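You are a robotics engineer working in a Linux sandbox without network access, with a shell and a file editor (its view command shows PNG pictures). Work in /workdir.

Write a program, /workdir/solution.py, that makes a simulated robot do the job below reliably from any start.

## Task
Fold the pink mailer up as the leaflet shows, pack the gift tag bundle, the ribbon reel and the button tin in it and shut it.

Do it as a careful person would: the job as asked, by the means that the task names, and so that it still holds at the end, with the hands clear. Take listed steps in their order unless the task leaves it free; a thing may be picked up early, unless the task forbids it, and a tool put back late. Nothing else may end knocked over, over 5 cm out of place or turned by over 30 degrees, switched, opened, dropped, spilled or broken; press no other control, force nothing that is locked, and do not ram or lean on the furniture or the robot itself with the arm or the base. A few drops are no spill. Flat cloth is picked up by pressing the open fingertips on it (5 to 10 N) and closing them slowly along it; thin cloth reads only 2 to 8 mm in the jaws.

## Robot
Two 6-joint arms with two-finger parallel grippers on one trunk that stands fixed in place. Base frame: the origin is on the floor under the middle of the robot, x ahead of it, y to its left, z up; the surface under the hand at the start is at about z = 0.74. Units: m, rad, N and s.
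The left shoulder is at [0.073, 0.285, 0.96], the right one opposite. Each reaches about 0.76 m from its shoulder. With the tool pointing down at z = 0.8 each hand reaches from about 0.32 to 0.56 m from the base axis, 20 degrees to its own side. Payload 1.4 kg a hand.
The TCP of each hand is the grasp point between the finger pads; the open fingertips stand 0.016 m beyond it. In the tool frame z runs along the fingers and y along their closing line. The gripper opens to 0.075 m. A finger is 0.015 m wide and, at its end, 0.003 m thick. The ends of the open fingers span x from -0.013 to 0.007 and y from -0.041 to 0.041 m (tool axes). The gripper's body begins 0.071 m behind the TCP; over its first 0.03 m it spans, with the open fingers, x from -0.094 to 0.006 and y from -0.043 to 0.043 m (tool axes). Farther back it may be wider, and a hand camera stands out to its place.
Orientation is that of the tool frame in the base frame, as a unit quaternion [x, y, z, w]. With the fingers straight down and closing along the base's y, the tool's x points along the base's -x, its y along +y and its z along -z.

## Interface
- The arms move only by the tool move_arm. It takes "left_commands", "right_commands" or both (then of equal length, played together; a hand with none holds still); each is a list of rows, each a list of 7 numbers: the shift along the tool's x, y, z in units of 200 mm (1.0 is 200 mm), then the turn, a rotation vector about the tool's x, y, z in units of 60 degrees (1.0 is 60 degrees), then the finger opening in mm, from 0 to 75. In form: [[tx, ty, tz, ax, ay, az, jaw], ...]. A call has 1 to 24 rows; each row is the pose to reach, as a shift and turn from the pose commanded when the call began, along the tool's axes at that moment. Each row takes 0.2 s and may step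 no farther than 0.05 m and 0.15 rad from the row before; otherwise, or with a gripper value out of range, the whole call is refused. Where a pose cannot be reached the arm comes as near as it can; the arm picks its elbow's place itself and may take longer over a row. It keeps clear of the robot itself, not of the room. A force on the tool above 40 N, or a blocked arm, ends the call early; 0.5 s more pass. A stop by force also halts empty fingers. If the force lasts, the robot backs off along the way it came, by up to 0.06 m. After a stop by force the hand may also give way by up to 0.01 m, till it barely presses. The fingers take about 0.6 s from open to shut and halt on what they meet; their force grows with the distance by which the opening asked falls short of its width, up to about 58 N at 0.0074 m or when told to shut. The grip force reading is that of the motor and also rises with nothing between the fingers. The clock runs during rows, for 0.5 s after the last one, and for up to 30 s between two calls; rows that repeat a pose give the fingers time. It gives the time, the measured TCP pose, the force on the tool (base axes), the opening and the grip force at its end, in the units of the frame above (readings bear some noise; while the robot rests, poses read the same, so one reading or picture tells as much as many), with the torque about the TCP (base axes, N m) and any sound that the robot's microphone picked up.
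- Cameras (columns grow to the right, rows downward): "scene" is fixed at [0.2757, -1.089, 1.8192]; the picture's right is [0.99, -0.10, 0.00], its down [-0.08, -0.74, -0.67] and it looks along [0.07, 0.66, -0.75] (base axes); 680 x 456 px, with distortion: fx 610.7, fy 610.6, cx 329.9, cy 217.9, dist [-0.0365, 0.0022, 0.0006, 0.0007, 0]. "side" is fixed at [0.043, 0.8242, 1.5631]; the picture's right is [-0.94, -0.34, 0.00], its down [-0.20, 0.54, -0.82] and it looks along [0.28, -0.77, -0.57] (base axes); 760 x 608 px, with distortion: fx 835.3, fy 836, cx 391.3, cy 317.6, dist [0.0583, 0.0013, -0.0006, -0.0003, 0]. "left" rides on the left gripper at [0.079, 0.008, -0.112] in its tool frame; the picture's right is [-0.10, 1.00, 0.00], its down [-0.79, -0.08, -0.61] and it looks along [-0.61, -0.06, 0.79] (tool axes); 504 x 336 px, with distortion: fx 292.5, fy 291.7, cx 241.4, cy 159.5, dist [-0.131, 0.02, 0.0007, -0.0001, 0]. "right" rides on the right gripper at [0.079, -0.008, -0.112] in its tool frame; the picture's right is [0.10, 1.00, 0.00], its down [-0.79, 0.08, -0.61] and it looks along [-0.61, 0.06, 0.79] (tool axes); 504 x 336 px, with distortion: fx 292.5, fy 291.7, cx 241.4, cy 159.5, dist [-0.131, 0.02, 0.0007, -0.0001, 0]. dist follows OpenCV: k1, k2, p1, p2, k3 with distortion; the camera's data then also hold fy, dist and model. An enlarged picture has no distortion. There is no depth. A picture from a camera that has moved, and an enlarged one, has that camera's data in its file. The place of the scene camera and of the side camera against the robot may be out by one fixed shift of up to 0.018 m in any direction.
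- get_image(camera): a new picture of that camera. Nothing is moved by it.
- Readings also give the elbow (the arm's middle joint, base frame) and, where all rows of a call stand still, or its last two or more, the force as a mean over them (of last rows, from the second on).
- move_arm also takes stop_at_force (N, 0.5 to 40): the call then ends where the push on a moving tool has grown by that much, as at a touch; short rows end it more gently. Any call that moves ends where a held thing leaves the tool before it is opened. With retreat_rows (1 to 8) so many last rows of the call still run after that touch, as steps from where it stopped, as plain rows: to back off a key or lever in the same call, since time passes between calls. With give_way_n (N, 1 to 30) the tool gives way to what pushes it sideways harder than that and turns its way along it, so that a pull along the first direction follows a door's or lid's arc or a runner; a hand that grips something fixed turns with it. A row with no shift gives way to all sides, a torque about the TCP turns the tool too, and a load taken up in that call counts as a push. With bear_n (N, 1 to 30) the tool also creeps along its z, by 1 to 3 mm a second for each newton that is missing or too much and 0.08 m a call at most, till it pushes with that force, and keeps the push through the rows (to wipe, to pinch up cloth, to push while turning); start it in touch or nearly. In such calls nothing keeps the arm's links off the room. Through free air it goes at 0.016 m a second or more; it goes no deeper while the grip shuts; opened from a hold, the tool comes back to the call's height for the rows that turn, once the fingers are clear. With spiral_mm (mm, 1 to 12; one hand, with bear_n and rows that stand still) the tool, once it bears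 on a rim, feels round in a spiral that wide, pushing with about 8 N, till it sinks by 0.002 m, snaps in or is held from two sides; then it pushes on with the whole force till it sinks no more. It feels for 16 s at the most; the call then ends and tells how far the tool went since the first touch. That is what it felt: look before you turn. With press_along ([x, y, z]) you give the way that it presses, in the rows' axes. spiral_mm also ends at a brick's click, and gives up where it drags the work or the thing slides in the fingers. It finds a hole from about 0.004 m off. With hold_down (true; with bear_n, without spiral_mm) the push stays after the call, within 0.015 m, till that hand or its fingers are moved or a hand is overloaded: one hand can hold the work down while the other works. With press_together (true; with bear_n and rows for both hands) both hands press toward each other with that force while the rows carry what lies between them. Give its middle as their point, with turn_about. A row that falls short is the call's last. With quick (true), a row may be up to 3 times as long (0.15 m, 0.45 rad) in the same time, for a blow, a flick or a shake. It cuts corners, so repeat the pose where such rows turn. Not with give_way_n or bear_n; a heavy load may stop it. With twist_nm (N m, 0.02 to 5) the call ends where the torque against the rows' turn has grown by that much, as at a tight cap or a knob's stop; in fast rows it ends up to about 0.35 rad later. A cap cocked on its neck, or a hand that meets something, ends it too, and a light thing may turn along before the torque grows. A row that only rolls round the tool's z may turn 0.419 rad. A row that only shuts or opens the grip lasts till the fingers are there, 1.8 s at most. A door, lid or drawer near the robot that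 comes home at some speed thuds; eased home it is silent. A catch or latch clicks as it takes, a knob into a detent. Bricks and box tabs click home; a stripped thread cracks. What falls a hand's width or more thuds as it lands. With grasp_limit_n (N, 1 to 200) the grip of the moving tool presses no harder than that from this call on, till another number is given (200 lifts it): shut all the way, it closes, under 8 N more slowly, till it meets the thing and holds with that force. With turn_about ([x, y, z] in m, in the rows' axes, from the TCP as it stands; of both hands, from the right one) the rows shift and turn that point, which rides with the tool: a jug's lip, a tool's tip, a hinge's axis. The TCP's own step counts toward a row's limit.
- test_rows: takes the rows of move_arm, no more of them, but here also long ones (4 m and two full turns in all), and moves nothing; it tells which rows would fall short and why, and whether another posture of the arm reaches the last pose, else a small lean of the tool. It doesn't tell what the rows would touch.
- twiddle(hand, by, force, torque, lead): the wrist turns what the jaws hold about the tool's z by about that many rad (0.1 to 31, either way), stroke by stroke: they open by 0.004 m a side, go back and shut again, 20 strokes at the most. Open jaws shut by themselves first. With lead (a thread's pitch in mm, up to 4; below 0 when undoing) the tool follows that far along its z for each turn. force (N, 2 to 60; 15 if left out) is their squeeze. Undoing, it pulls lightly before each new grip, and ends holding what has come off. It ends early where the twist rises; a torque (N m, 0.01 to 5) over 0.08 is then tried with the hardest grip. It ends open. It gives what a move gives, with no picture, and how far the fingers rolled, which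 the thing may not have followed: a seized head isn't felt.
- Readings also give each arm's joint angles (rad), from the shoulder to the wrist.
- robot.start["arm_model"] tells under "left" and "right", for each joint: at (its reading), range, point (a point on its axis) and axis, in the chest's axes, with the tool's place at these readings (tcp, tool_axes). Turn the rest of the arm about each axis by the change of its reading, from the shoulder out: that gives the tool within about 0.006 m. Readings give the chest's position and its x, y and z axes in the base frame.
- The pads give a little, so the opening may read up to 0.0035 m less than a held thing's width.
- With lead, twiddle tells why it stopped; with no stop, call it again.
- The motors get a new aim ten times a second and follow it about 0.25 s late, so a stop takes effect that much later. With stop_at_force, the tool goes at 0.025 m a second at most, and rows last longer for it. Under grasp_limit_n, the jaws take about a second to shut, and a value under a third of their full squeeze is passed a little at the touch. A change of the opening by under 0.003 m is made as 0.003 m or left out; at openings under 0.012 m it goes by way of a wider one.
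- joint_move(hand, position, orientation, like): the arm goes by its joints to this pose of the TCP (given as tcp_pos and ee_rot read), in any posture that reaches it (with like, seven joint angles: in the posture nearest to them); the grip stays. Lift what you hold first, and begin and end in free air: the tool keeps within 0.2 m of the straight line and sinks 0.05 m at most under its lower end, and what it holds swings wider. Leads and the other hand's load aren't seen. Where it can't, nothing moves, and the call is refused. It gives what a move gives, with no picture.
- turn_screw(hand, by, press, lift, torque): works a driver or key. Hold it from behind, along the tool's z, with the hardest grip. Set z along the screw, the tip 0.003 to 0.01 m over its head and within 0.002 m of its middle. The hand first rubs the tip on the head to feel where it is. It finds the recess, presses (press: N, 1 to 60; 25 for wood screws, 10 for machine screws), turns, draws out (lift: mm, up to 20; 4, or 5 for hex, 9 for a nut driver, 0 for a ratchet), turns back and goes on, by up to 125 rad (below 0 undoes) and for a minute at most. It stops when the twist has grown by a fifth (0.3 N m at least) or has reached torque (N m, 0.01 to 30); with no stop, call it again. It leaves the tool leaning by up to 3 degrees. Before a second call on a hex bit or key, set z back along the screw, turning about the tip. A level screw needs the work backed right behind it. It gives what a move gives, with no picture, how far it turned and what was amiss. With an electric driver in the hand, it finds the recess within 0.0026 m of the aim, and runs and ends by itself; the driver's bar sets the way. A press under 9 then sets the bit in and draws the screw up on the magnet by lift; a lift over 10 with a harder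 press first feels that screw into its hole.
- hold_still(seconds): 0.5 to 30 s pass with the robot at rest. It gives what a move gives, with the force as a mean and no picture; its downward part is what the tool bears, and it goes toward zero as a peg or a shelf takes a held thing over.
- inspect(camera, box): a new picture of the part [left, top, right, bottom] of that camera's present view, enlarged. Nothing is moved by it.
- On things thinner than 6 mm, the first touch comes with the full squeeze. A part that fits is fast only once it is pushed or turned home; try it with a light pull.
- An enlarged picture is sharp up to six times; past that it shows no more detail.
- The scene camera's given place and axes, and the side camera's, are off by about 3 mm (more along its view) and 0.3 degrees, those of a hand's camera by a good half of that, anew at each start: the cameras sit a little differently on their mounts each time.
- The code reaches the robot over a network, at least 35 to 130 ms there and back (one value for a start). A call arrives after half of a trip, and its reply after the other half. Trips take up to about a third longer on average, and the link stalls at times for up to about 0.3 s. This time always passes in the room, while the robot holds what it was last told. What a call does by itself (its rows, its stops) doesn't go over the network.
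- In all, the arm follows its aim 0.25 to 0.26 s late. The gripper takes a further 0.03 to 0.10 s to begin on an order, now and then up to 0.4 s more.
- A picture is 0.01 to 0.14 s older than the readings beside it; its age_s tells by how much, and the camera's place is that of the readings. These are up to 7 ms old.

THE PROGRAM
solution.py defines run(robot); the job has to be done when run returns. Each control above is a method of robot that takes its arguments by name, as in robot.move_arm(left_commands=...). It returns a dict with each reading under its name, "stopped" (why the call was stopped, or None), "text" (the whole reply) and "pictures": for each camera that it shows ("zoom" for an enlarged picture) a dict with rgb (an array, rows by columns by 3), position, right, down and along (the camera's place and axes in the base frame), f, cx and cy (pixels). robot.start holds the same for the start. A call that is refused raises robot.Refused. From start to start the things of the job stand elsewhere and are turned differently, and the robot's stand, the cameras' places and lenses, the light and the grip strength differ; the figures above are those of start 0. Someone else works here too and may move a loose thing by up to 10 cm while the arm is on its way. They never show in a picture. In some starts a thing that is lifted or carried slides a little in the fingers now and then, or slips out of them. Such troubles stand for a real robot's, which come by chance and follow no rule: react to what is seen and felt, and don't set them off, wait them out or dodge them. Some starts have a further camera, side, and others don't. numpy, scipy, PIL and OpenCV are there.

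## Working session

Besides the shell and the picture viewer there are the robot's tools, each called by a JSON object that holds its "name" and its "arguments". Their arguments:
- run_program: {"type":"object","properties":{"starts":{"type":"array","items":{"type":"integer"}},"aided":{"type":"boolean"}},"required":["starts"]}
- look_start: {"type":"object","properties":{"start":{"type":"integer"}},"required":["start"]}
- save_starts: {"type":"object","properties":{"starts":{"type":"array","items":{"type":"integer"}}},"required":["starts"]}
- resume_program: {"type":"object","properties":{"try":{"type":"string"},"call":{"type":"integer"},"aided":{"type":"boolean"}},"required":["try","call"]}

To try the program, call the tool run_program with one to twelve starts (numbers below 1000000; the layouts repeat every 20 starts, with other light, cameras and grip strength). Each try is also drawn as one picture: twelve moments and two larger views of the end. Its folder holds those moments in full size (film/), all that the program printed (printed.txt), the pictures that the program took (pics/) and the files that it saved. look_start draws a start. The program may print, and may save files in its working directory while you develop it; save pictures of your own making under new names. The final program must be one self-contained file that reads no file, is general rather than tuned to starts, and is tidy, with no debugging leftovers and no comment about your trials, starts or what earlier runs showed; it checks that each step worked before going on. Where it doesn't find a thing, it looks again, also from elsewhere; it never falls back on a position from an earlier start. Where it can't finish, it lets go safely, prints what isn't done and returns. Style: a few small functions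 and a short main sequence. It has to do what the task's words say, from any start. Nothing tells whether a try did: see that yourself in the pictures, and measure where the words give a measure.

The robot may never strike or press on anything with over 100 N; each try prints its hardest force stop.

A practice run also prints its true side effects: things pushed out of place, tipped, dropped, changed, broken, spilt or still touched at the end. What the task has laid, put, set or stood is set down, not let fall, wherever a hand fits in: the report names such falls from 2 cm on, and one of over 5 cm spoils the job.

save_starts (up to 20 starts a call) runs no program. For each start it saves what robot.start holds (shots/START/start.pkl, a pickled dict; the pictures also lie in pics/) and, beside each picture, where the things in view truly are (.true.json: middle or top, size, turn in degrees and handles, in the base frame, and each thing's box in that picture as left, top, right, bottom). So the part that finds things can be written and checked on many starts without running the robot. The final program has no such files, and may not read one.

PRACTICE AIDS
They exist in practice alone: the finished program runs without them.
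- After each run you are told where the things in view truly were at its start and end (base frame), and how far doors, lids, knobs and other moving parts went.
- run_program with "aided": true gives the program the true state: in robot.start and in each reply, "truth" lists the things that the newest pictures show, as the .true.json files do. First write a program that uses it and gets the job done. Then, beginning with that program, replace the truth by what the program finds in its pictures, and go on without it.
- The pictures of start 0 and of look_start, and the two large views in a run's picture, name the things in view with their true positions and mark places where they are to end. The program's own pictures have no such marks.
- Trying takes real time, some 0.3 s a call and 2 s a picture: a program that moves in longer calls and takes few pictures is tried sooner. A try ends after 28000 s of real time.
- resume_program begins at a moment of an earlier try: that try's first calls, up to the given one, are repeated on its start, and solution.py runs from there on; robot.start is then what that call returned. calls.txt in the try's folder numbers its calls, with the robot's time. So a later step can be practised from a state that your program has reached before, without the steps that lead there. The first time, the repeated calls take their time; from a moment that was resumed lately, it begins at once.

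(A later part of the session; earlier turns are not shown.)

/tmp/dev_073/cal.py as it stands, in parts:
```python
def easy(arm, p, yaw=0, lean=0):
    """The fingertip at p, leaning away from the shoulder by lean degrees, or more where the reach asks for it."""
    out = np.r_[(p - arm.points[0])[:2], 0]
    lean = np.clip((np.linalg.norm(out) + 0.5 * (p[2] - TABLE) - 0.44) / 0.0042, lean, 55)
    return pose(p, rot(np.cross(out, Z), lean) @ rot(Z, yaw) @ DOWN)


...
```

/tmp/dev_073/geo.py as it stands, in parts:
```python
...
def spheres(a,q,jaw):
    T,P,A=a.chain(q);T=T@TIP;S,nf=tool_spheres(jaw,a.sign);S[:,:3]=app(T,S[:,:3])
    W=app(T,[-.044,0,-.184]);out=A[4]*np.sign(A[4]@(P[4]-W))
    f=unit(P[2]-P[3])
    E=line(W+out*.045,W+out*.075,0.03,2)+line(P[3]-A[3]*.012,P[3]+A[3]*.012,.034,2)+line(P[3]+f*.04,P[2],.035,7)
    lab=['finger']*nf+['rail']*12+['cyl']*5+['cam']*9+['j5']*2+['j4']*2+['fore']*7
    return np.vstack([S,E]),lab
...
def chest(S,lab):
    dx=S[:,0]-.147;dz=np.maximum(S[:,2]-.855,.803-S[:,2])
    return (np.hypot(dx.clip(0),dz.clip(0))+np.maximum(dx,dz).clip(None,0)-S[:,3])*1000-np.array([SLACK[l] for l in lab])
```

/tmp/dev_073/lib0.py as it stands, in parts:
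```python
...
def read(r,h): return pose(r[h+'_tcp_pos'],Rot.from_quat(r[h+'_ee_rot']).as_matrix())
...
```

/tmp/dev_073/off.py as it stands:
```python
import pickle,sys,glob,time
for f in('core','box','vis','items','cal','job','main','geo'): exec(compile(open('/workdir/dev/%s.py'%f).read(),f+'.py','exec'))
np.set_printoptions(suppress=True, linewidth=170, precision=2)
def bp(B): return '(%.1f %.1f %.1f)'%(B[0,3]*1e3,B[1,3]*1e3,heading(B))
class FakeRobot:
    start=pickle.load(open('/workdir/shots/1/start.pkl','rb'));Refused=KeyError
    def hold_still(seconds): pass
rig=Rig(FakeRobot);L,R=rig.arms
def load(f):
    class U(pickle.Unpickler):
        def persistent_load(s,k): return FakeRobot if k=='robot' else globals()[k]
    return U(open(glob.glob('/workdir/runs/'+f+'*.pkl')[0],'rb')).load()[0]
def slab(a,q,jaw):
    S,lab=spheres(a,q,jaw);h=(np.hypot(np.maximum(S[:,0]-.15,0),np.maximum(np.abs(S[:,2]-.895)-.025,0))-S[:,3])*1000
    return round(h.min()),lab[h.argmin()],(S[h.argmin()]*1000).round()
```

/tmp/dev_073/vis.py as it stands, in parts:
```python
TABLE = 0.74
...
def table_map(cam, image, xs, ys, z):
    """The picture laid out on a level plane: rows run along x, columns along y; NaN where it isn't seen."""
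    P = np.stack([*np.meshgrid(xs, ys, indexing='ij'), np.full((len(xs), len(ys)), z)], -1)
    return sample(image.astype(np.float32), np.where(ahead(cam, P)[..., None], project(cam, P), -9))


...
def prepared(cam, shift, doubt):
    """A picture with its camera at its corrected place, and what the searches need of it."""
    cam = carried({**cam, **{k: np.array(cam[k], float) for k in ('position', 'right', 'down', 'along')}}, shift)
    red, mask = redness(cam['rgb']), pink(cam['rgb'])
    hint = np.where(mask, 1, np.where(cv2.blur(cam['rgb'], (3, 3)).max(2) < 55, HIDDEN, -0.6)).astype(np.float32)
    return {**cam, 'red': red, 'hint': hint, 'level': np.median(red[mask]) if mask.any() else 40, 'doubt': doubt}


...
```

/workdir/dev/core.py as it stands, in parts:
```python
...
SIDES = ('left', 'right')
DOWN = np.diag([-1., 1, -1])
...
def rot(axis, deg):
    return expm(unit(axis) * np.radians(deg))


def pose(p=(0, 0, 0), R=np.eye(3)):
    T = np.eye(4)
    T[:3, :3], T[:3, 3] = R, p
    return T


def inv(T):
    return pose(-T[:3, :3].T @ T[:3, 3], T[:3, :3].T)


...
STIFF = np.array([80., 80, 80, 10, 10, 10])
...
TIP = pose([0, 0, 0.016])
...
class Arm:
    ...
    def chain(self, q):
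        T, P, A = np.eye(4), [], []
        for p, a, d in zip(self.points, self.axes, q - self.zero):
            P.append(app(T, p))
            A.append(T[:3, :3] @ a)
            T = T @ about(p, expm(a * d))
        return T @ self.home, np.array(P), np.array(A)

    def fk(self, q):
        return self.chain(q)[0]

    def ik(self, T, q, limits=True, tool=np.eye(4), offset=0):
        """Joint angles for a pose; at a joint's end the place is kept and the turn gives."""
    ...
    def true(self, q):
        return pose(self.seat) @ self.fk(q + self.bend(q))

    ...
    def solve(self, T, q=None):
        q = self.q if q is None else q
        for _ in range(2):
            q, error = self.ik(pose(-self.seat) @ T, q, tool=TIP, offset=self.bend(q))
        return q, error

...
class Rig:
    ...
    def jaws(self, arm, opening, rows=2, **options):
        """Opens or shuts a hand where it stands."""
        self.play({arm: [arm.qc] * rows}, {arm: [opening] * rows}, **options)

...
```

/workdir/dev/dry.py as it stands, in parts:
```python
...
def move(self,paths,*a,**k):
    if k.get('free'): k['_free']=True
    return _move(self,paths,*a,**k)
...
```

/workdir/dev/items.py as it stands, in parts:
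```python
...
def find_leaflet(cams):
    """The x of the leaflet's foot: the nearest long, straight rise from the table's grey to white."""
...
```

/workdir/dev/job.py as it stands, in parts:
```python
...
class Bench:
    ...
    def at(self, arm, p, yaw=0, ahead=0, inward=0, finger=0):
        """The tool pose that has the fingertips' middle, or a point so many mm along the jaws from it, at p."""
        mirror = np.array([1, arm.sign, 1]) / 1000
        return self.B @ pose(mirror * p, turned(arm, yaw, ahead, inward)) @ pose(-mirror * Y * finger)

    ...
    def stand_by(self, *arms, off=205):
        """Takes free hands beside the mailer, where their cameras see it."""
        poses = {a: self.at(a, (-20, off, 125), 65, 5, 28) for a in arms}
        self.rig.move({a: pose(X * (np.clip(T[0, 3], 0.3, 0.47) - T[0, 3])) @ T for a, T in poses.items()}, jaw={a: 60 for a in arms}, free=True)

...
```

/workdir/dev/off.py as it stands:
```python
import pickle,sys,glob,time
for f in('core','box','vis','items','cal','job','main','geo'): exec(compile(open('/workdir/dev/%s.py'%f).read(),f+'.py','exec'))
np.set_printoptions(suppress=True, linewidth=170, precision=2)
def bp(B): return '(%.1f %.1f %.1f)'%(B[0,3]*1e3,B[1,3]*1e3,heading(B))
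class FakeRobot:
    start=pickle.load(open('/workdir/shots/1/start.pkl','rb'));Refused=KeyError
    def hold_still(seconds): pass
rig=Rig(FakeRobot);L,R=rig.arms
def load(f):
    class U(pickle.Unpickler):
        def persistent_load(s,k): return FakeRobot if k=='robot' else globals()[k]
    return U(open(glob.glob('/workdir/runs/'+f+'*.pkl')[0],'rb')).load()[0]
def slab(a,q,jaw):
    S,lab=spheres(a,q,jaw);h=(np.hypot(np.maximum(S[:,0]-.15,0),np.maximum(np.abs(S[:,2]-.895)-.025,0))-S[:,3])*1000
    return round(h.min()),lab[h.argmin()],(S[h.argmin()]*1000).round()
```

View /tmp/m.png

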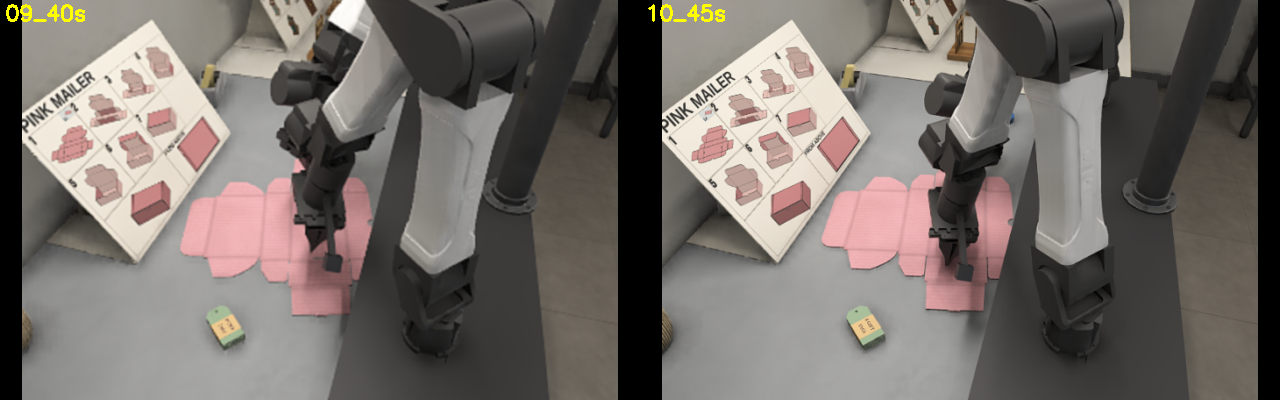

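```bash
cd /workdir; cat > /tmp/t4.py <<'E'
exec(open('/workdir/dev/off.py').read())
print(np.degrees(L.range).T, L.points[0])
for p,a in (((.273,.141,.743),L),((.33,.1,.743),L),((.252,-.231,.756),R),((.275,.243,.756),L)):
  for lean in (0,10,20):
   for yaw in (-65,-85):
    T=easy(a,np.array(p),yaw*a.sign,lean);q,e=a.solve(T,a.rest)
    _,P,A=a.chain(q);J=np.cross(A,T[:3,3]-P).T;C=J@np.diag(1/STIFF)@J.T
    S,lab=spheres(a,q,0)
    print(p,lean,yaw,np.degrees(q).round(),np.round(e,3),'Czz mm/N',(C[2]*1000).round(2),'lever',(J[2]*1000).round(),'slab',chest(S,np.array(lab)).min().round())
E
python3 /tmp/t4.py
```

```text
[[-148.  -88.    2.  -88.    2. -118.]
 [ 173.  118.  175.   88.  178.  118.]] [0.06 0.3  0.92]
(0.273, 0.141, 0.743) 0 -65 [ 41.  28. 126.  26.  90. -24.] [0. 0.] Czz mm/N [0.45 0.05 1.13] lever [  -0. -245. -122.   40.   18.   -0.] slab 71.0
(0.273, 0.141, 0.743) 0 -85 [ 43.  27. 128.  25.  90. -42.] [0. 0.] Czz mm/N [0.75 0.04 1.14] lever [  -0. -244. -126.   33.   29.   -0.] slab 74.0
(0.273, 0.141, 0.743) 10 -65 [ 41.  20. 137.  12.  91. -24.] [0. 0.] Czz mm/N [ 1.5  -0.81  1.08] lever [  -0. -245. -153.   -4.   20.   -4.] slab 49.0
(0.273, 0.141, 0.743) 10 -85 [ 44.  20. 139.  11.  91. -41.] [0. 0.] Czz mm/N [ 1.76 -0.84  1.16] lever [  -0. -244. -155.  -11.   32.   -6.] slab 61.0
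(0.273, 0.141, 0.743) 20 -65 [ 42.  15. 148.  -4.  92. -24.] [0. 0.] Czz mm/N [ 2.48 -1.64  1.43] lever [  -0. -245. -177.  -49.   22.   -7.] slab 31.0
(0.273, 0.141, 0.743) 20 -85 [ 45.  15. 150.  -5.  93. -41.] [0. 0.] Czz mm/N [ 2.65 -1.68  1.56] lever [  -0. -243. -177.  -55.   35.  -12.] slab 49.0
(0.33, 0.1, 0.743) 0 -65 [ 40.  39. 106.  35.  90. -25.] [0. 0.] Czz mm/N [ 0.7  -0.13  1.72] lever [  -0. -315. -151.   40.   19.   -0.] slab 126.0
(0.33, 0.1, 0.743) 0 -85 [ 42.  37. 109.  34.  90. -43.] [0. 0.] Czz mm/N [ 1.   -0.15  1.73] lever [  -0. -315. -155.   32.   30.   -0.] slab 131.0
(0.33, 0.1, 0.743) 10 -65 [ 40.  31. 119.  19.  91. -25.] [0. 0.] Czz mm/N [ 1.76 -0.97  1.69] lever [  -0. -315. -179.   -5.   20.   -4.] slab 105.0
(0.33, 0.1, 0.743) 10 -85 [ 42.  30. 121.  18.  91. -43.] [0. 0.] Czz mm/N [ 2.03 -1.01  1.77] lever [  -0. -314. -182.  -12.   33.   -6.] slab 118.0
(0.33, 0.1, 0.743) 20 -65 [ 40.  25. 131.   3.  91. -25.] [0. 0.] Czz mm/N [ 2.76 -1.8   2.05] lever [  -0. -315. -203.  -49.   21.   -7.] slab 88.0
(0.33, 0.1, 0.743) 20 -85 [ 43.  25. 133.   1.  92. -43.] [0. 0.] Czz mm/N [ 2.96 -1.83  2.19] lever [  -0. -314. -203.  -56.   34.  -12.] slab 106.0
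(0.252, -0.231, 0.756) 0 -65 [ 27.  15. 142.  23.  90. -38.] [0. 0.] Czz mm/N [ 0.42 -0.34  0.78] lever [   0. -182. -115.   35.   27.   -0.] slab 56.0
(0.252, -0.231, 0.756) 0 -85 [ 30.  13. 145.  22.  90. -55.] [0. 0.] Czz mm/N [ 0.77 -0.32  0.79] lever [   0. -181. -122.   26.   36.   -0.] slab 53.0
(0.252, -0.231, 0.756) 10 -65 [ 29.   7. 153.  10.  92. -37.] [0. 0.] Czz mm/N [1.65 0.24 0.8 ] lever [   0. -182. -152.   -9.   31.   -6.] slab 31.0
(0.252, -0.231, 0.756) 10 -85 [ 32.   5. 155.   9.  92. -54.] [0. 0.] Czz mm/N [1.94 0.29 0.91] lever [   0. -180. -156.  -17.   41.   -7.] slab 38.0
(0.252, -0.231, 0.756) 20 -65 [ 30.  -0. 163.  -3.  94. -35.] [0. 0.] Czz mm/N [2.76 0.83 1.22] lever [   0. -181. -182.  -51.   34.  -11.] slab 6.0
(0.252, -0.231, 0.756) 20 -85 [ 34.  -1. 165.  -5.  95. -52.] [0. 0.] Czz mm/N [2.91 0.9  1.38] lever [   0. -178. -181.  -58.   47.  -14.] slab 24.0
(0.275, 0.243, 0.756) 0 -65 [ 22.  17. 139.  24.  90. -43.] [0. 0.] Czz mm/N [0.55 0.36 0.88] lever [  -0. -200. -122.   33.   30.   -0.] slab 77.0
(0.275, 0.243, 0.756) 0 -85 [ 25.  15. 142.  23.  90. -60.] [0. 0.] Czz mm/N [0.91 0.35 0.9 ] lever [  -0. -199. -130.   22.   38.   -0.] slab 76.0
(0.275, 0.243, 0.756) 10 -65 [ 24.   9. 149.  11.  92. -42.] [0. 0.] Czz mm/N [ 1.81 -0.1   0.93] lever [  -0. -200. -156.  -11.   33.   -6.] slab 52.0
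(0.275, 0.243, 0.756) 10 -85 [ 26.   8. 152.  10.  92. -59.] [0. 0.] Czz mm/N [ 2.12 -0.15  1.05] lever [  -0. -198. -161.  -21.   43.   -8.] slab 61.0
(0.275, 0.243, 0.756) 20 -65 [ 25.   3. 159.  -3.  94. -41.] [0. 0.] Czz mm/N [ 2.94 -0.59  1.36] lever [  -0. -199. -184.  -54.   37.  -12.] slab 27.0
(0.275, 0.243, 0.756) 20 -85 [ 28.   3. 162.  -5.  95. -58.] [0. 0.] Czz mm/N [ 3.12 -0.65  1.54] lever [  -0. -196. -183.  -62.   48.  -15.] slab 47.0
```

```bash
cd /workdir; cat dev/geo.py | sed -n 1,89p; grep -h 'out of reach' runs/07*/log.txt | cut -c1-260 | sort | uniq | head -20; sed -n 136,142p runs/074_start42/calls.txt
```

```text
def line(a,b,r,n): return [[*(np.array(a,float)+(np.array(b,float)-a)*s),r] for s in np.linspace(0,1,n)]
def tool_spheres(jaw,sign):
    S=[]
    for s in(1,-1):
        for z in(1.5,5,9,14,20,27,35,44,54,64,73):
            r=np.interp(z,[0,28,55,75],[3,6.5,15,22])/2;back=np.interp(z,[0,28,55,66,73],[-7.5,-31,-55,-70,-98]);y=s*(jaw/2+r)
            S+=line([6-r,y,-z],[back+r,y,-z],r,int((6-back)/(2.2*r))+2)
    nf=len(S)
    for x in(-82,-57,-31,-6):
        for y in(-30,0,30): S.append([x,y,-95,13])
    S+=line([-44,0,-125],[-44,0,-195],29,4)+[[-84,0,-118,15]]+line([-10,0,-144],[80,8*sign,-144],6,8)+[[88,8*sign,-142,17]]
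    return np.array(S)/1000,nf
def spheres(a,q,jaw):
    T,P,A=a.chain(q);T=T@TIP;S,nf=tool_spheres(jaw,a.sign);S[:,:3]=app(T,S[:,:3])
    W=app(T,[-.044,0,-.184]);out=A[4]*np.sign(A[4]@(P[4]-W))
    f=unit(P[2]-P[3])
    E=line(W+out*.045,W+out*.075,0.03,2)+line(P[3]-A[3]*.012,P[3]+A[3]*.012,.034,2)+line(P[3]+f*.04,P[2],.035,7)
    lab=['finger']*nf+['rail']*12+['cyl']*5+['cam']*9+['j5']*2+['j4']*2+['fore']*7
    return np.vstack([S,E]),lab
def clearance(S1,S2):
    D=np.linalg.norm(S1[:,None,:3]-S2[None,:,:3],axis=2)-S1[:,None,3]-S2[None,:,3]
    i,j=np.unravel_index(D.argmin(),D.shape);return D[i,j],i,j
def panel_dist(S,B,ang):
    out={}
    for n,F in frames(ang).items():
        p=app(inv(B@F),S[:,:3])*1000;poly=np.array(PANELS[n][3],np.float32)
        d=np.array([max(0,-cv2.pointPolygonTest(poly,(float(a),float(b)),True)) for a,b in p[:,:2]])
        out[n]=np.hypot(d,p[:,2]-1.5)-1.5-S[:,3]*1000
    return out
def check(rig,B,poses,ang={},label='',near=12):
    """poses {arm:(T,jaw)}"""
    SS={};s=label
    for a,(T,jaw) in poses.items():
        q,e=a.ik(T,np.radians([-40*a.sign,50,90,40,90,0]),tool=TIP);S,lab=spheres(a,q,jaw);SS[a]=S
        s+=' | %s'%a.side[0].upper()
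        if e[0]>.001 or e[1]>.02: s+=' UNREACH(%.0fmm %.0fdeg)'%(e[0]*1e3,np.degrees(e[1]))
        m=np.degrees(np.minimum(q-a.range[:,0],a.range[:,1]-q));
        if m.min()<18: s+=' J%d:%.0f'%(m.argmin()+1,m.min())
        h=(S[:,2]-S[:,3]-.74)*1000;h[:lab.index('rail')//2][:8]=99;k=[i for i in range(len(S)) if lab[i]!='finger'];i=k[h[k].argmin()]
        if h[i]<30: s+=' table:%s %.0f'%(lab[i],h[i])
        d=(np.hypot(np.maximum(S[:,0]-.15,0),np.maximum(np.abs(S[:,2]-.895)-.025,0))-S[:,3])*1000
        if d.min()<35: s+=' slab:%s %.0f'%(lab[d.argmin()],d.min())
        for n,d in panel_dist(S,B,ang).items():
            i=d.argmin()
            if d[i]<near: s+=' %s:%s@%.0f %.0f'%(n,lab[i],-1000*app(inv(T),S[i,:3])[2],d[i])
    if len(SS)==2:
        d,i,j=clearance(*SS.values());s+=' || arms %.0f %s/%s'%(d*1000,lab[i],lab[j])
    print(s)
def margin(a,T):
    """least joint margin in degrees (negative: beyond), ignoring limits in IK"""
    q0,_=a.ik(T,np.radians([-40*a.sign,50,90,40,90,0]),tool=TIP)
    q,e=a.ik(T,q0,limits=False,tool=TIP)
    if e[0]>.002 or e[1]>.03: return -99
    return np.degrees(np.minimum(q-a.range[:,0],a.range[:,1]-q)).min()
def poly_dist(poly,p):
    a=np.array(poly,float);b=np.roll(a,-1,0);d=b-a
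    t=(((p[:,None]-a)*d).sum(2)/(d*d).sum(1).clip(1e-9)).clip(0,1)
    D=np.linalg.norm(p[:,None]-a-t[...,None]*d,axis=2).min(1)
    return np.where(within(poly,p/1000),0,D)
def panel_dist(S,B,ang):
    out={}
    for n,F in frames(ang).items():
        p=app(inv(B@F),S[:,:3])*1000
        out[n]=np.hypot(poly_dist(PANELS[n][3],p[:,:2]),p[:,2]-1.5)-1.5-S[:,3]*1000
    return out
FOOT=.61
def scores(a,T,jaw,B,ang,work=(),other=None,skip=()):
    """named clearances; the work panels may be touched by the fingertip only"""
    q,e=a.ik(T,np.radians([-40*a.sign,50,90,40,90,0]),tool=TIP)
    if e[0]>.001 or e[1]>.02: return {'ik':-50-np.degrees(e[1])}
    S,lab=spheres(a,q,jaw);lab=np.array(lab);depth=-1000*app(inv(T),S[:,:3])[:,2]
    m=np.degrees(np.minimum(q-a.range[:,0],a.range[:,1]-q));o={'J%d'%(m.argmin()+1):m.min()*1.5-8}
    body=lab!='finger'
    o['table']=((S[:,2]-S[:,3]-.74)*1000)[body].min()-20
    o['slab']=((np.hypot(np.maximum(S[:,0]-.15,0),np.maximum(np.abs(S[:,2]-.895)-.025,0))-S[:,3])*1000).min()-30
    o['leaf']=(((FOOT-S[:,0])*.883+(S[:,2]-.74)*.47-S[:,3])*1000).min()-10
    for n,d in panel_dist(S,B,ang).items():
        if n in skip: continue
        if n in work: d=np.where(depth>12,d+12*(1-depth/60).clip(0),99)
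        o[n+':'+lab[d.argmin()]]=d.min()
    if other is not None:
        d,i,j=clearance(S,other);o['arm:'+lab[i]]=d*1000-22
    return o
def worst(o,k=2): return ' '.join('%s=%.0f'%kv for kv in sorted(o.items(),key=lambda kv:kv[1])[:k])
def body(a,T,jaw): return spheres(a,a.ik(T,np.radians([-40*a.sign,50,90,40,90,0]),tool=TIP)[0],jaw)[0]
SLACK={'finger':20,'rail':11,'cyl':16,'cam':14,'j5':15,'j4':15,'fore':15}
def chest(S,lab):
    dx=S[:,0]-.147;dz=np.maximum(S[:,2]-.855,.803-S[:,2])
    return (np.hypot(dx.clip(0),dz.clip(0))+np.maximum(dx,dz).clip(None,0)-S[:,3])*1000-np.array([SLACK[l] for l in lab])
  42 HEARD put_aside/shove left hand out of reach, approached as far as the arm can row 3 (row 3: the arm would meet the robot's body; short by 0.004 m and 0.0 rad)
 115 HEARD fold_walls/raise_base right hand out of reach, approached as far as the arm can row 8 (row 8: the arm would meet the robot's body; short by 0.009 m and 0.0 rad)
 141 HEARD fold_walls/raise_base right hand out of reach, approached as far as the arm can row 7 (row 7: the arm would meet the robot's body; short by 0.009 m and 0.017 ra
 156 HEARD fold_walls/raise_base right hand out of reach, approached as far as the arm can row 7 (row 7: the arm would meet the robot's body; short by 0.008 m and 0.017 ra
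 171 HEARD fold_walls/raise_base right hand out of reach, approached as far as the arm can row 7 (row 7: the arm would meet the robot's body; short by 0.006 m and 0.017 ra
 596 HEARD pack/stow right hand out of reach, approached as far as the arm can row 12 (row 12: the arm can't take that pose from this posture; short by 0.006 m
136 142.8 s get_image
137 142.9 s get_image
138 145.4 s move_arm
139 146.9 s move_arm
140 147.9 s move_arm
141 149.9 s move_arm
142 150.9 s move_arm
```

```bash
cd /workdir; cat > /tmp/t5.py <<'E'
exec(open('/workdir/dev/off.py').read())
job=load('074_start42/ck1');L,R=job.rig.arms;print(job.foot,job.station,R.seat,np.degrees(R.offset))
job.B=pose([.3058,.0005,TABLE],rot(Z,-.8));self=job;arm=R
def place(u, z,lean=None,inward=30):
    return self.at(arm, (u, 25, z), 90, np.interp(self.B[0, 3] + u / 1000, (0.165, 0.21, 0.27), (-17, -8, 10)) if lean is None else lean, inward)
def play(self,commands,jaws={},**o):
    for a,qs in commands.items():
        for i,q in enumerate(qs):
            S,lab=spheres(a,q,jaws[a][i]);h=chest(S,lab);k=h.argmin()
            print(i+1,a.tag,(a.fk(q)@TIP)[:3,3].round(3),np.degrees(q).round(),'slab',h[k].round(),lab[k],(S[k]*1000).round(),'up',np.degrees(np.arcsin(a.fk(q)[0,2])).round())
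        a.q=a.solve(a.goal,qs[-1])[0]
    return False
Rig.play=play
job.stand_by(R);print()
job.rig.move({arm: [place(-120, 80), place(-116, 25)]}, jaw={arm: 0})
job.rig.move({arm: place(-113, 5)}, step=0.008)
E
python3 /tmp/t5.py; for s in 45 46; do grep -h 'align\|flip_front\|raise_base\|drag' runs/074_start$s/log.txt | cut -c1-130; done; grep -h 'align\|flip_front\|raise_base\|drag' runs/073_start22/log.txt  runs/073_start38/log.txt| cut -c1-150
```

```text
0.5820000000000001 0.40914285714285714 [ 0.  0. -0.] [-0.27 -0.02 -0.36  3.45  1.53  0.05]
1 R [ 0.3  -0.2   0.88] [ 11.  -6. 132.  39.  62. -51.] slab 107.0 finger [ 273. -190.  884.    2.] up 7.0

1 R [ 0.29 -0.17  0.87] [ 17.  -6. 136.  33.  62. -47.] slab 107.0 cam [ 258. -312.  937.   17.] up 6.0
2 R [ 0.28 -0.14  0.85] [ 24.  -5. 138.  30.  62. -44.] slab 94.0 cam [ 249. -288.  927.   17.] up 3.0
3 R [ 0.26 -0.11  0.85] [ 31.  -4. 139.  26.  62. -39.] slab 81.0 cam [ 240. -264.  917.   17.] up 0.0
4 R [ 0.24 -0.09  0.84] [ 37.  -2. 139.  23.  62. -35.] slab 64.0 finger [ 235. -111.  877.    6.] up -2.0
5 R [ 0.23 -0.05  0.84] [ 43.   0. 137.  19.  63. -32.] slab 57.0 finger [227. -77. 878.   6.] up -4.0
6 R [ 0.21 -0.03  0.84] [ 49.   4. 136.  16.  63. -29.] slab 39.0 finger [210. -46. 864.   4.] up -6.0
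7 R [0.19 0.   0.83] [ 55.   7. 134.  13.  62. -26.] slab 20.0 finger [188.  -2. 829.   2.] up -10.0
8 R [ 0.19 -0.01  0.79] [ 54.  12. 139.   6.  63. -29.] slab 14.0 rail [177. -59. 879.  13.] up -9.0
9 R [ 0.2  -0.01  0.77] [ 54.  18. 140.  -2.  64. -29.] slab 8.0 rail [179. -60. 851.  13.] up -8.0
1 R [ 0.19 -0.01  0.76] [ 54.  19. 140.  -4.  63. -28.] slab -14.0 finger [164. -48. 829.  11.] up -9.0
2 R [ 0.2  -0.01  0.75] [ 54.  21. 141.  -5.  64. -29.] slab -12.0 finger [166. -49. 821.  11.] up -8.0
3 R [ 0.2  -0.01  0.75] [ 54.  22. 141.  -7.  64. -30.] slab -9.0 finger [169. -48. 815.  11.] up -8.0
  17 align (344.6 -164.8 33.0) true (342.0 -164.0 33.0) {'scene': [-4.0, -1.0, -11.0], 'side': [-6.0, 1.0, -8.0]}
  44 look drag/look (345.0 -164.6 33.0) err(0.4 -0.0 0.0)
  54 look drag/look (329.4 -17.0 4.7) moved(-7.6 -13.5 6.1) err(0.8 0.7 -0.3)
  59 look drag/look (329.3 -17.0 4.8) err(0.7 0.7 -0.2)
  69 look drag/look (333.4 -8.0 0.7) moved(-0.7 -4.3 1.7) err(0.7 0.9 -0.3)
  90 align (334.2 -9.3 0.7) true (330.0 -8.0 1.0) {'scene': [-4.0, -3.0, -11.0], 'side': [-3.0, 1.0, -6.0]}
  96 look flip_front/look (333.9 -8.4 0.7) err(-0.3 0.9 -0.0)
 111 look flip_front/look (327.0 -8.2 1.3) moved(-6.8 0.3 0.6) err(0.8 0.1 0.6) front=11/12
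 115 HEARD fold_walls/raise_base right hand out of reach, approached as far as the arm can row 8 (row 8: the arm would meet the ro
 140 look raise_base/look (334.0 -14.1 5.9) moved(7.3 -6.6 4.5) err(1.0 -0.9 0.2) base=37/37 front=14/14 back=37/?
  17 align (328.5 -109.9 13.5) true (325.0 -115.0 13.0) {'scene': [2.0, 14.0, -2.0], 'side': [-7.0, 3.0, -5.0]}
  43 look drag/look (328.0 -109.9 13.4) err(-0.5 0.1 -0.2)
  53 look drag/look (334.5 -9.2 0.8) moved(-4.7 -7.5 3.3) err(0.9 -0.4 0.3)
  74 align (334.6 -9.6 1.0) true (331.0 -14.0 0.0) {'scene': [-1.0, 13.0, -0.0], 'side': [-12.0, 3.0, -9.0]}
  80 look flip_front/look (334.0 -8.0 1.0) err(-0.5 1.6 -0.0)
  95 look flip_front/look (330.6 -8.5 1.6) err(-1.0 1.2 -0.5) front=13/13
 117 look raise_base/look (333.1 -11.3 2.8) err(0.4 0.7 -0.3) base=37/38 front=15/15 back=37/?
  17 align (312.3 -75.3 1.9) true (323.0 -71.0 2.0) {'scene': [-17.0, -8.0, -9.0], 'side': [-17.0, -9.0, -4.0]}
  17 align (281.9 34.2 17.0) true (274.0 33.0 16.0) {'scene': [1.0, -6.0, -4.0], 'side': [-1.0, -13.0, -4.0]}
```

```bash
cd /workdir; cat > /tmp/t6.py <<'E'
exec(open('/workdir/dev/off.py').read())
import json
for s in (40,42,45,46,49,53,55,57):
    job=load('074_start%d/ck1'%s);print(s,'foot %.3f'%job.foot,'minus gauge %.3f'%(job.foot-(job.B[0,3]-(inv(job.eyes.gauge)@job.B)[0,3])),{0:.655,2:.605,5:.605,6:.605,9:.77,13:.655,15:.655,17:.705}[s%20])
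self=job;arm=R
for x in (.28,.295,.31,.33,.36):
  for psi in (0,10,20,28):
    job.B=pose([x,0,TABLE],rot(Z,psi));o=[]
    for lean in (0,-5,-10,-15,-20):
        h=99
        for u,z in ((-116,25),(-113,5),(-110,20)):
            T=self.at(arm,(u,25,z),90,lean,30);q,e=arm.solve(T,arm.rest);S,lab=spheres(arm,q,0);h=min(h,chest(S,lab).min())
        o.append('%4.0f'%h)
    print(x,psi,*o,np.degrees(q).round())
E
python3 /tmp/t6.py
```

```text
40 foot 0.660 minus gauge 0.658 0.655
42 foot 0.582 minus gauge 0.592 0.605
45 foot 0.602 minus gauge 0.598 0.605
46 foot 0.608 minus gauge 0.604 0.605
49 foot 0.744 minus gauge 0.753 0.77
53 foot 0.656 minus gauge 0.651 0.655
55 foot 0.610 minus gauge 0.620 0.655
57 foot 0.700 minus gauge 0.697 0.705
0.28 0  -33  -25  -21  -13   -5 [ 52.  21. 137.   7.  57. -28.]
0.28 10  -23  -16   -7    1    8 [ 49.  23. 133.  17.  55. -44.]
0.28 20  -18   -9   -0    8   15 [ 46.  26. 128.  29.  54. -59.]
0.28 28  -13   -4    4   12   20 [ 44.  28. 124.  37.  56. -71.]
0.295 0  -21  -13   -6    2   10 [ 50.  23. 134.   9.  57. -31.]
0.295 10  -12   -2    8   16   23 [ 47.  25. 130.  20.  55. -46.]
0.295 20   -3    6   15   23   30 [ 44.  27. 125.  32.  55. -62.]
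0.295 28    2   11   19   27   34 [ 42.  30. 121.  40.  56. -74.]
0.31 0   -6    2    9   17   25 [ 48.  24. 131.  12.  56. -33.]
0.31 10    3   13   23   31   37 [ 45.  26. 127.  23.  54. -49.]
0.31 20    9   20   30   38   45 [ 42.  29. 122.  34.  55. -64.]
0.31 28   17   26   34   41   49 [ 41.  32. 117.  43.  56. -76.]
0.33 0   14   22   30   37   45 [ 45.  27. 127.  16.  56. -36.]
0.33 10   22   33   43   51   57 [ 42.  29. 122.  27.  54. -52.]
0.33 20   28   39   49   57   64 [ 40.  32. 117.  38.  55. -67.]
0.33 28   36   45   53   61   69 [ 38.  35. 112.  46.  57. -78.]
0.36 0   44   52   60   67   75 [ 41.  30. 120.  21.  55. -41.]
0.36 10   51   62   72   81   86 [ 39.  33. 115.  33.  54. -56.]
0.36 20   58   68   78   87   94 [ 37.  36. 109.  44.  55. -71.]
0.36 28   66   75   83   91   98 [ 35.  39. 104.  52.  58. -82.]
```

```bash
cd /workdir; ls runs/074_start55/pics | head -30; cat runs/074_start55/pics/$(ls runs/074_start55/pics | grep json | sed -n 14p) | head -c 700; sed -n 15,27p runs/074_start55/calls.txt
```

```text
000_left.json
000_left.png
000_right.json
000_right.png
000_scene.json
000_scene.png
000_side.json
000_side.png
002_scene.json
002_scene.png
003_side.json
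003_side.png
004_left.json
004_left.png
005_right.json
005_right.png
007_left.json
007_left.png
008_right.json
008_right.png
011_left.json
011_left.png
012_right.json
012_right.png
014_left.json
014_left.png
015_right.json
015_right.png
018_zoom.json
018_zoom.png
{"position": [0.2583, -0.0983, 0.9199], "right": [-0.1183, 0.7462, 0.6551], "down": [0.7708, -0.347, 0.5344], "along": [0.626, 0.5682, -0.534], "f": 292.5, "cx": 241.4, "cy": 159.5, "fy": 291.7, "dist": [-0.131, 0.02, 0.0007, -0.0001, 0], "model": "radial", "age_s": 0.115}15 17.9 s move_arm
16 18.1 s inspect
17 18.2 s inspect
18 18.6 s get_image
19 18.8 s get_image
20 19.0 s get_image
21 19.1 s get_image
22 20.0 s move_arm
23 20.1 s get_image
24 20.2 s get_image
25 20.4 s get_image
26 20.6 s get_image
27 25.4 s move_arm
```

```bash
cd /workdir; cat > /tmp/t7.py <<'E'
exec(open('/workdir/dev/off.py').read())
import json
def cams_at(s,n0,run='074'):
    job=load('%s_start%d/ck1'%(run,s));out=[]
    fs=sorted(glob.glob('/workdir/runs/%s_start%d/pics/*.json'%(run,s)))
    k=[i for i,f in enumerate(fs) if 'zoom' in f][0]
    k=next(i for i in range(k,len(fs)) if 'scene' in fs[i])
    for f in fs[k:k+4]:
        c=json.load(open(f));c['rgb']=cv2.imread(f[:-4]+'png')[...,::-1].copy();n=f.split('_')[-1][:-5]
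        if n in SIDES:
            a=job.rig.arms[n=='right'];q=a.ik(pose([.29,.3*a.sign,.966],DOWN),a.rest)[0]
            out.append(prepared(c,a.true(q)@a.mount@inv(a.fk(q)),None))
        else: out.append(prepared(c,job.eyes.shift[n],None))
    return job,out
ims=[]
for s in (40,42,45,46,49,53,55,57):
    job,cams=cams_at(s,0);g=job.B[0,3]-(inv(job.eyes.gauge)@job.B)[0,3];o=[]
    for c in cams:
        try: o.append('%.3f'%(find_leaflet([c])-g))
        except Failed: o.append('  -  ')
    print(s,o,'used %.3f'%(job.foot-g))
    if s in (42,55,49): ims.append(np.hstack([np.nan_to_num(table_map(c,c['rgb'],np.arange(.85,.45,-.002),np.arange(.35,-.45,-.002),TABLE)).astype(np.uint8) for c in cams]))
cv2.imwrite('/tmp/m.png',np.vstack(ims)[...,::-1])
E
python3 /tmp/t7.py
```

```text
40 ['0.720', '0.658', '  -  ', '  -  '] used 0.658
42 ['0.918', '0.598', '0.594', '0.602'] used 0.592
45 ['0.598', '0.602', '  -  ', '  -  '] used 0.598
46 ['0.604', '0.810', '  -  ', '0.606'] used 0.604
49 ['0.757', '0.753', '  -  ', '  -  '] used 0.753
53 ['0.651', '0.657', '  -  ', '  -  '] used 0.651
55 ['0.642', '0.636', '  -  ', '0.628'] used 0.620
57 ['0.701', '0.697', '  -  ', '  -  '] used 0.697
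```

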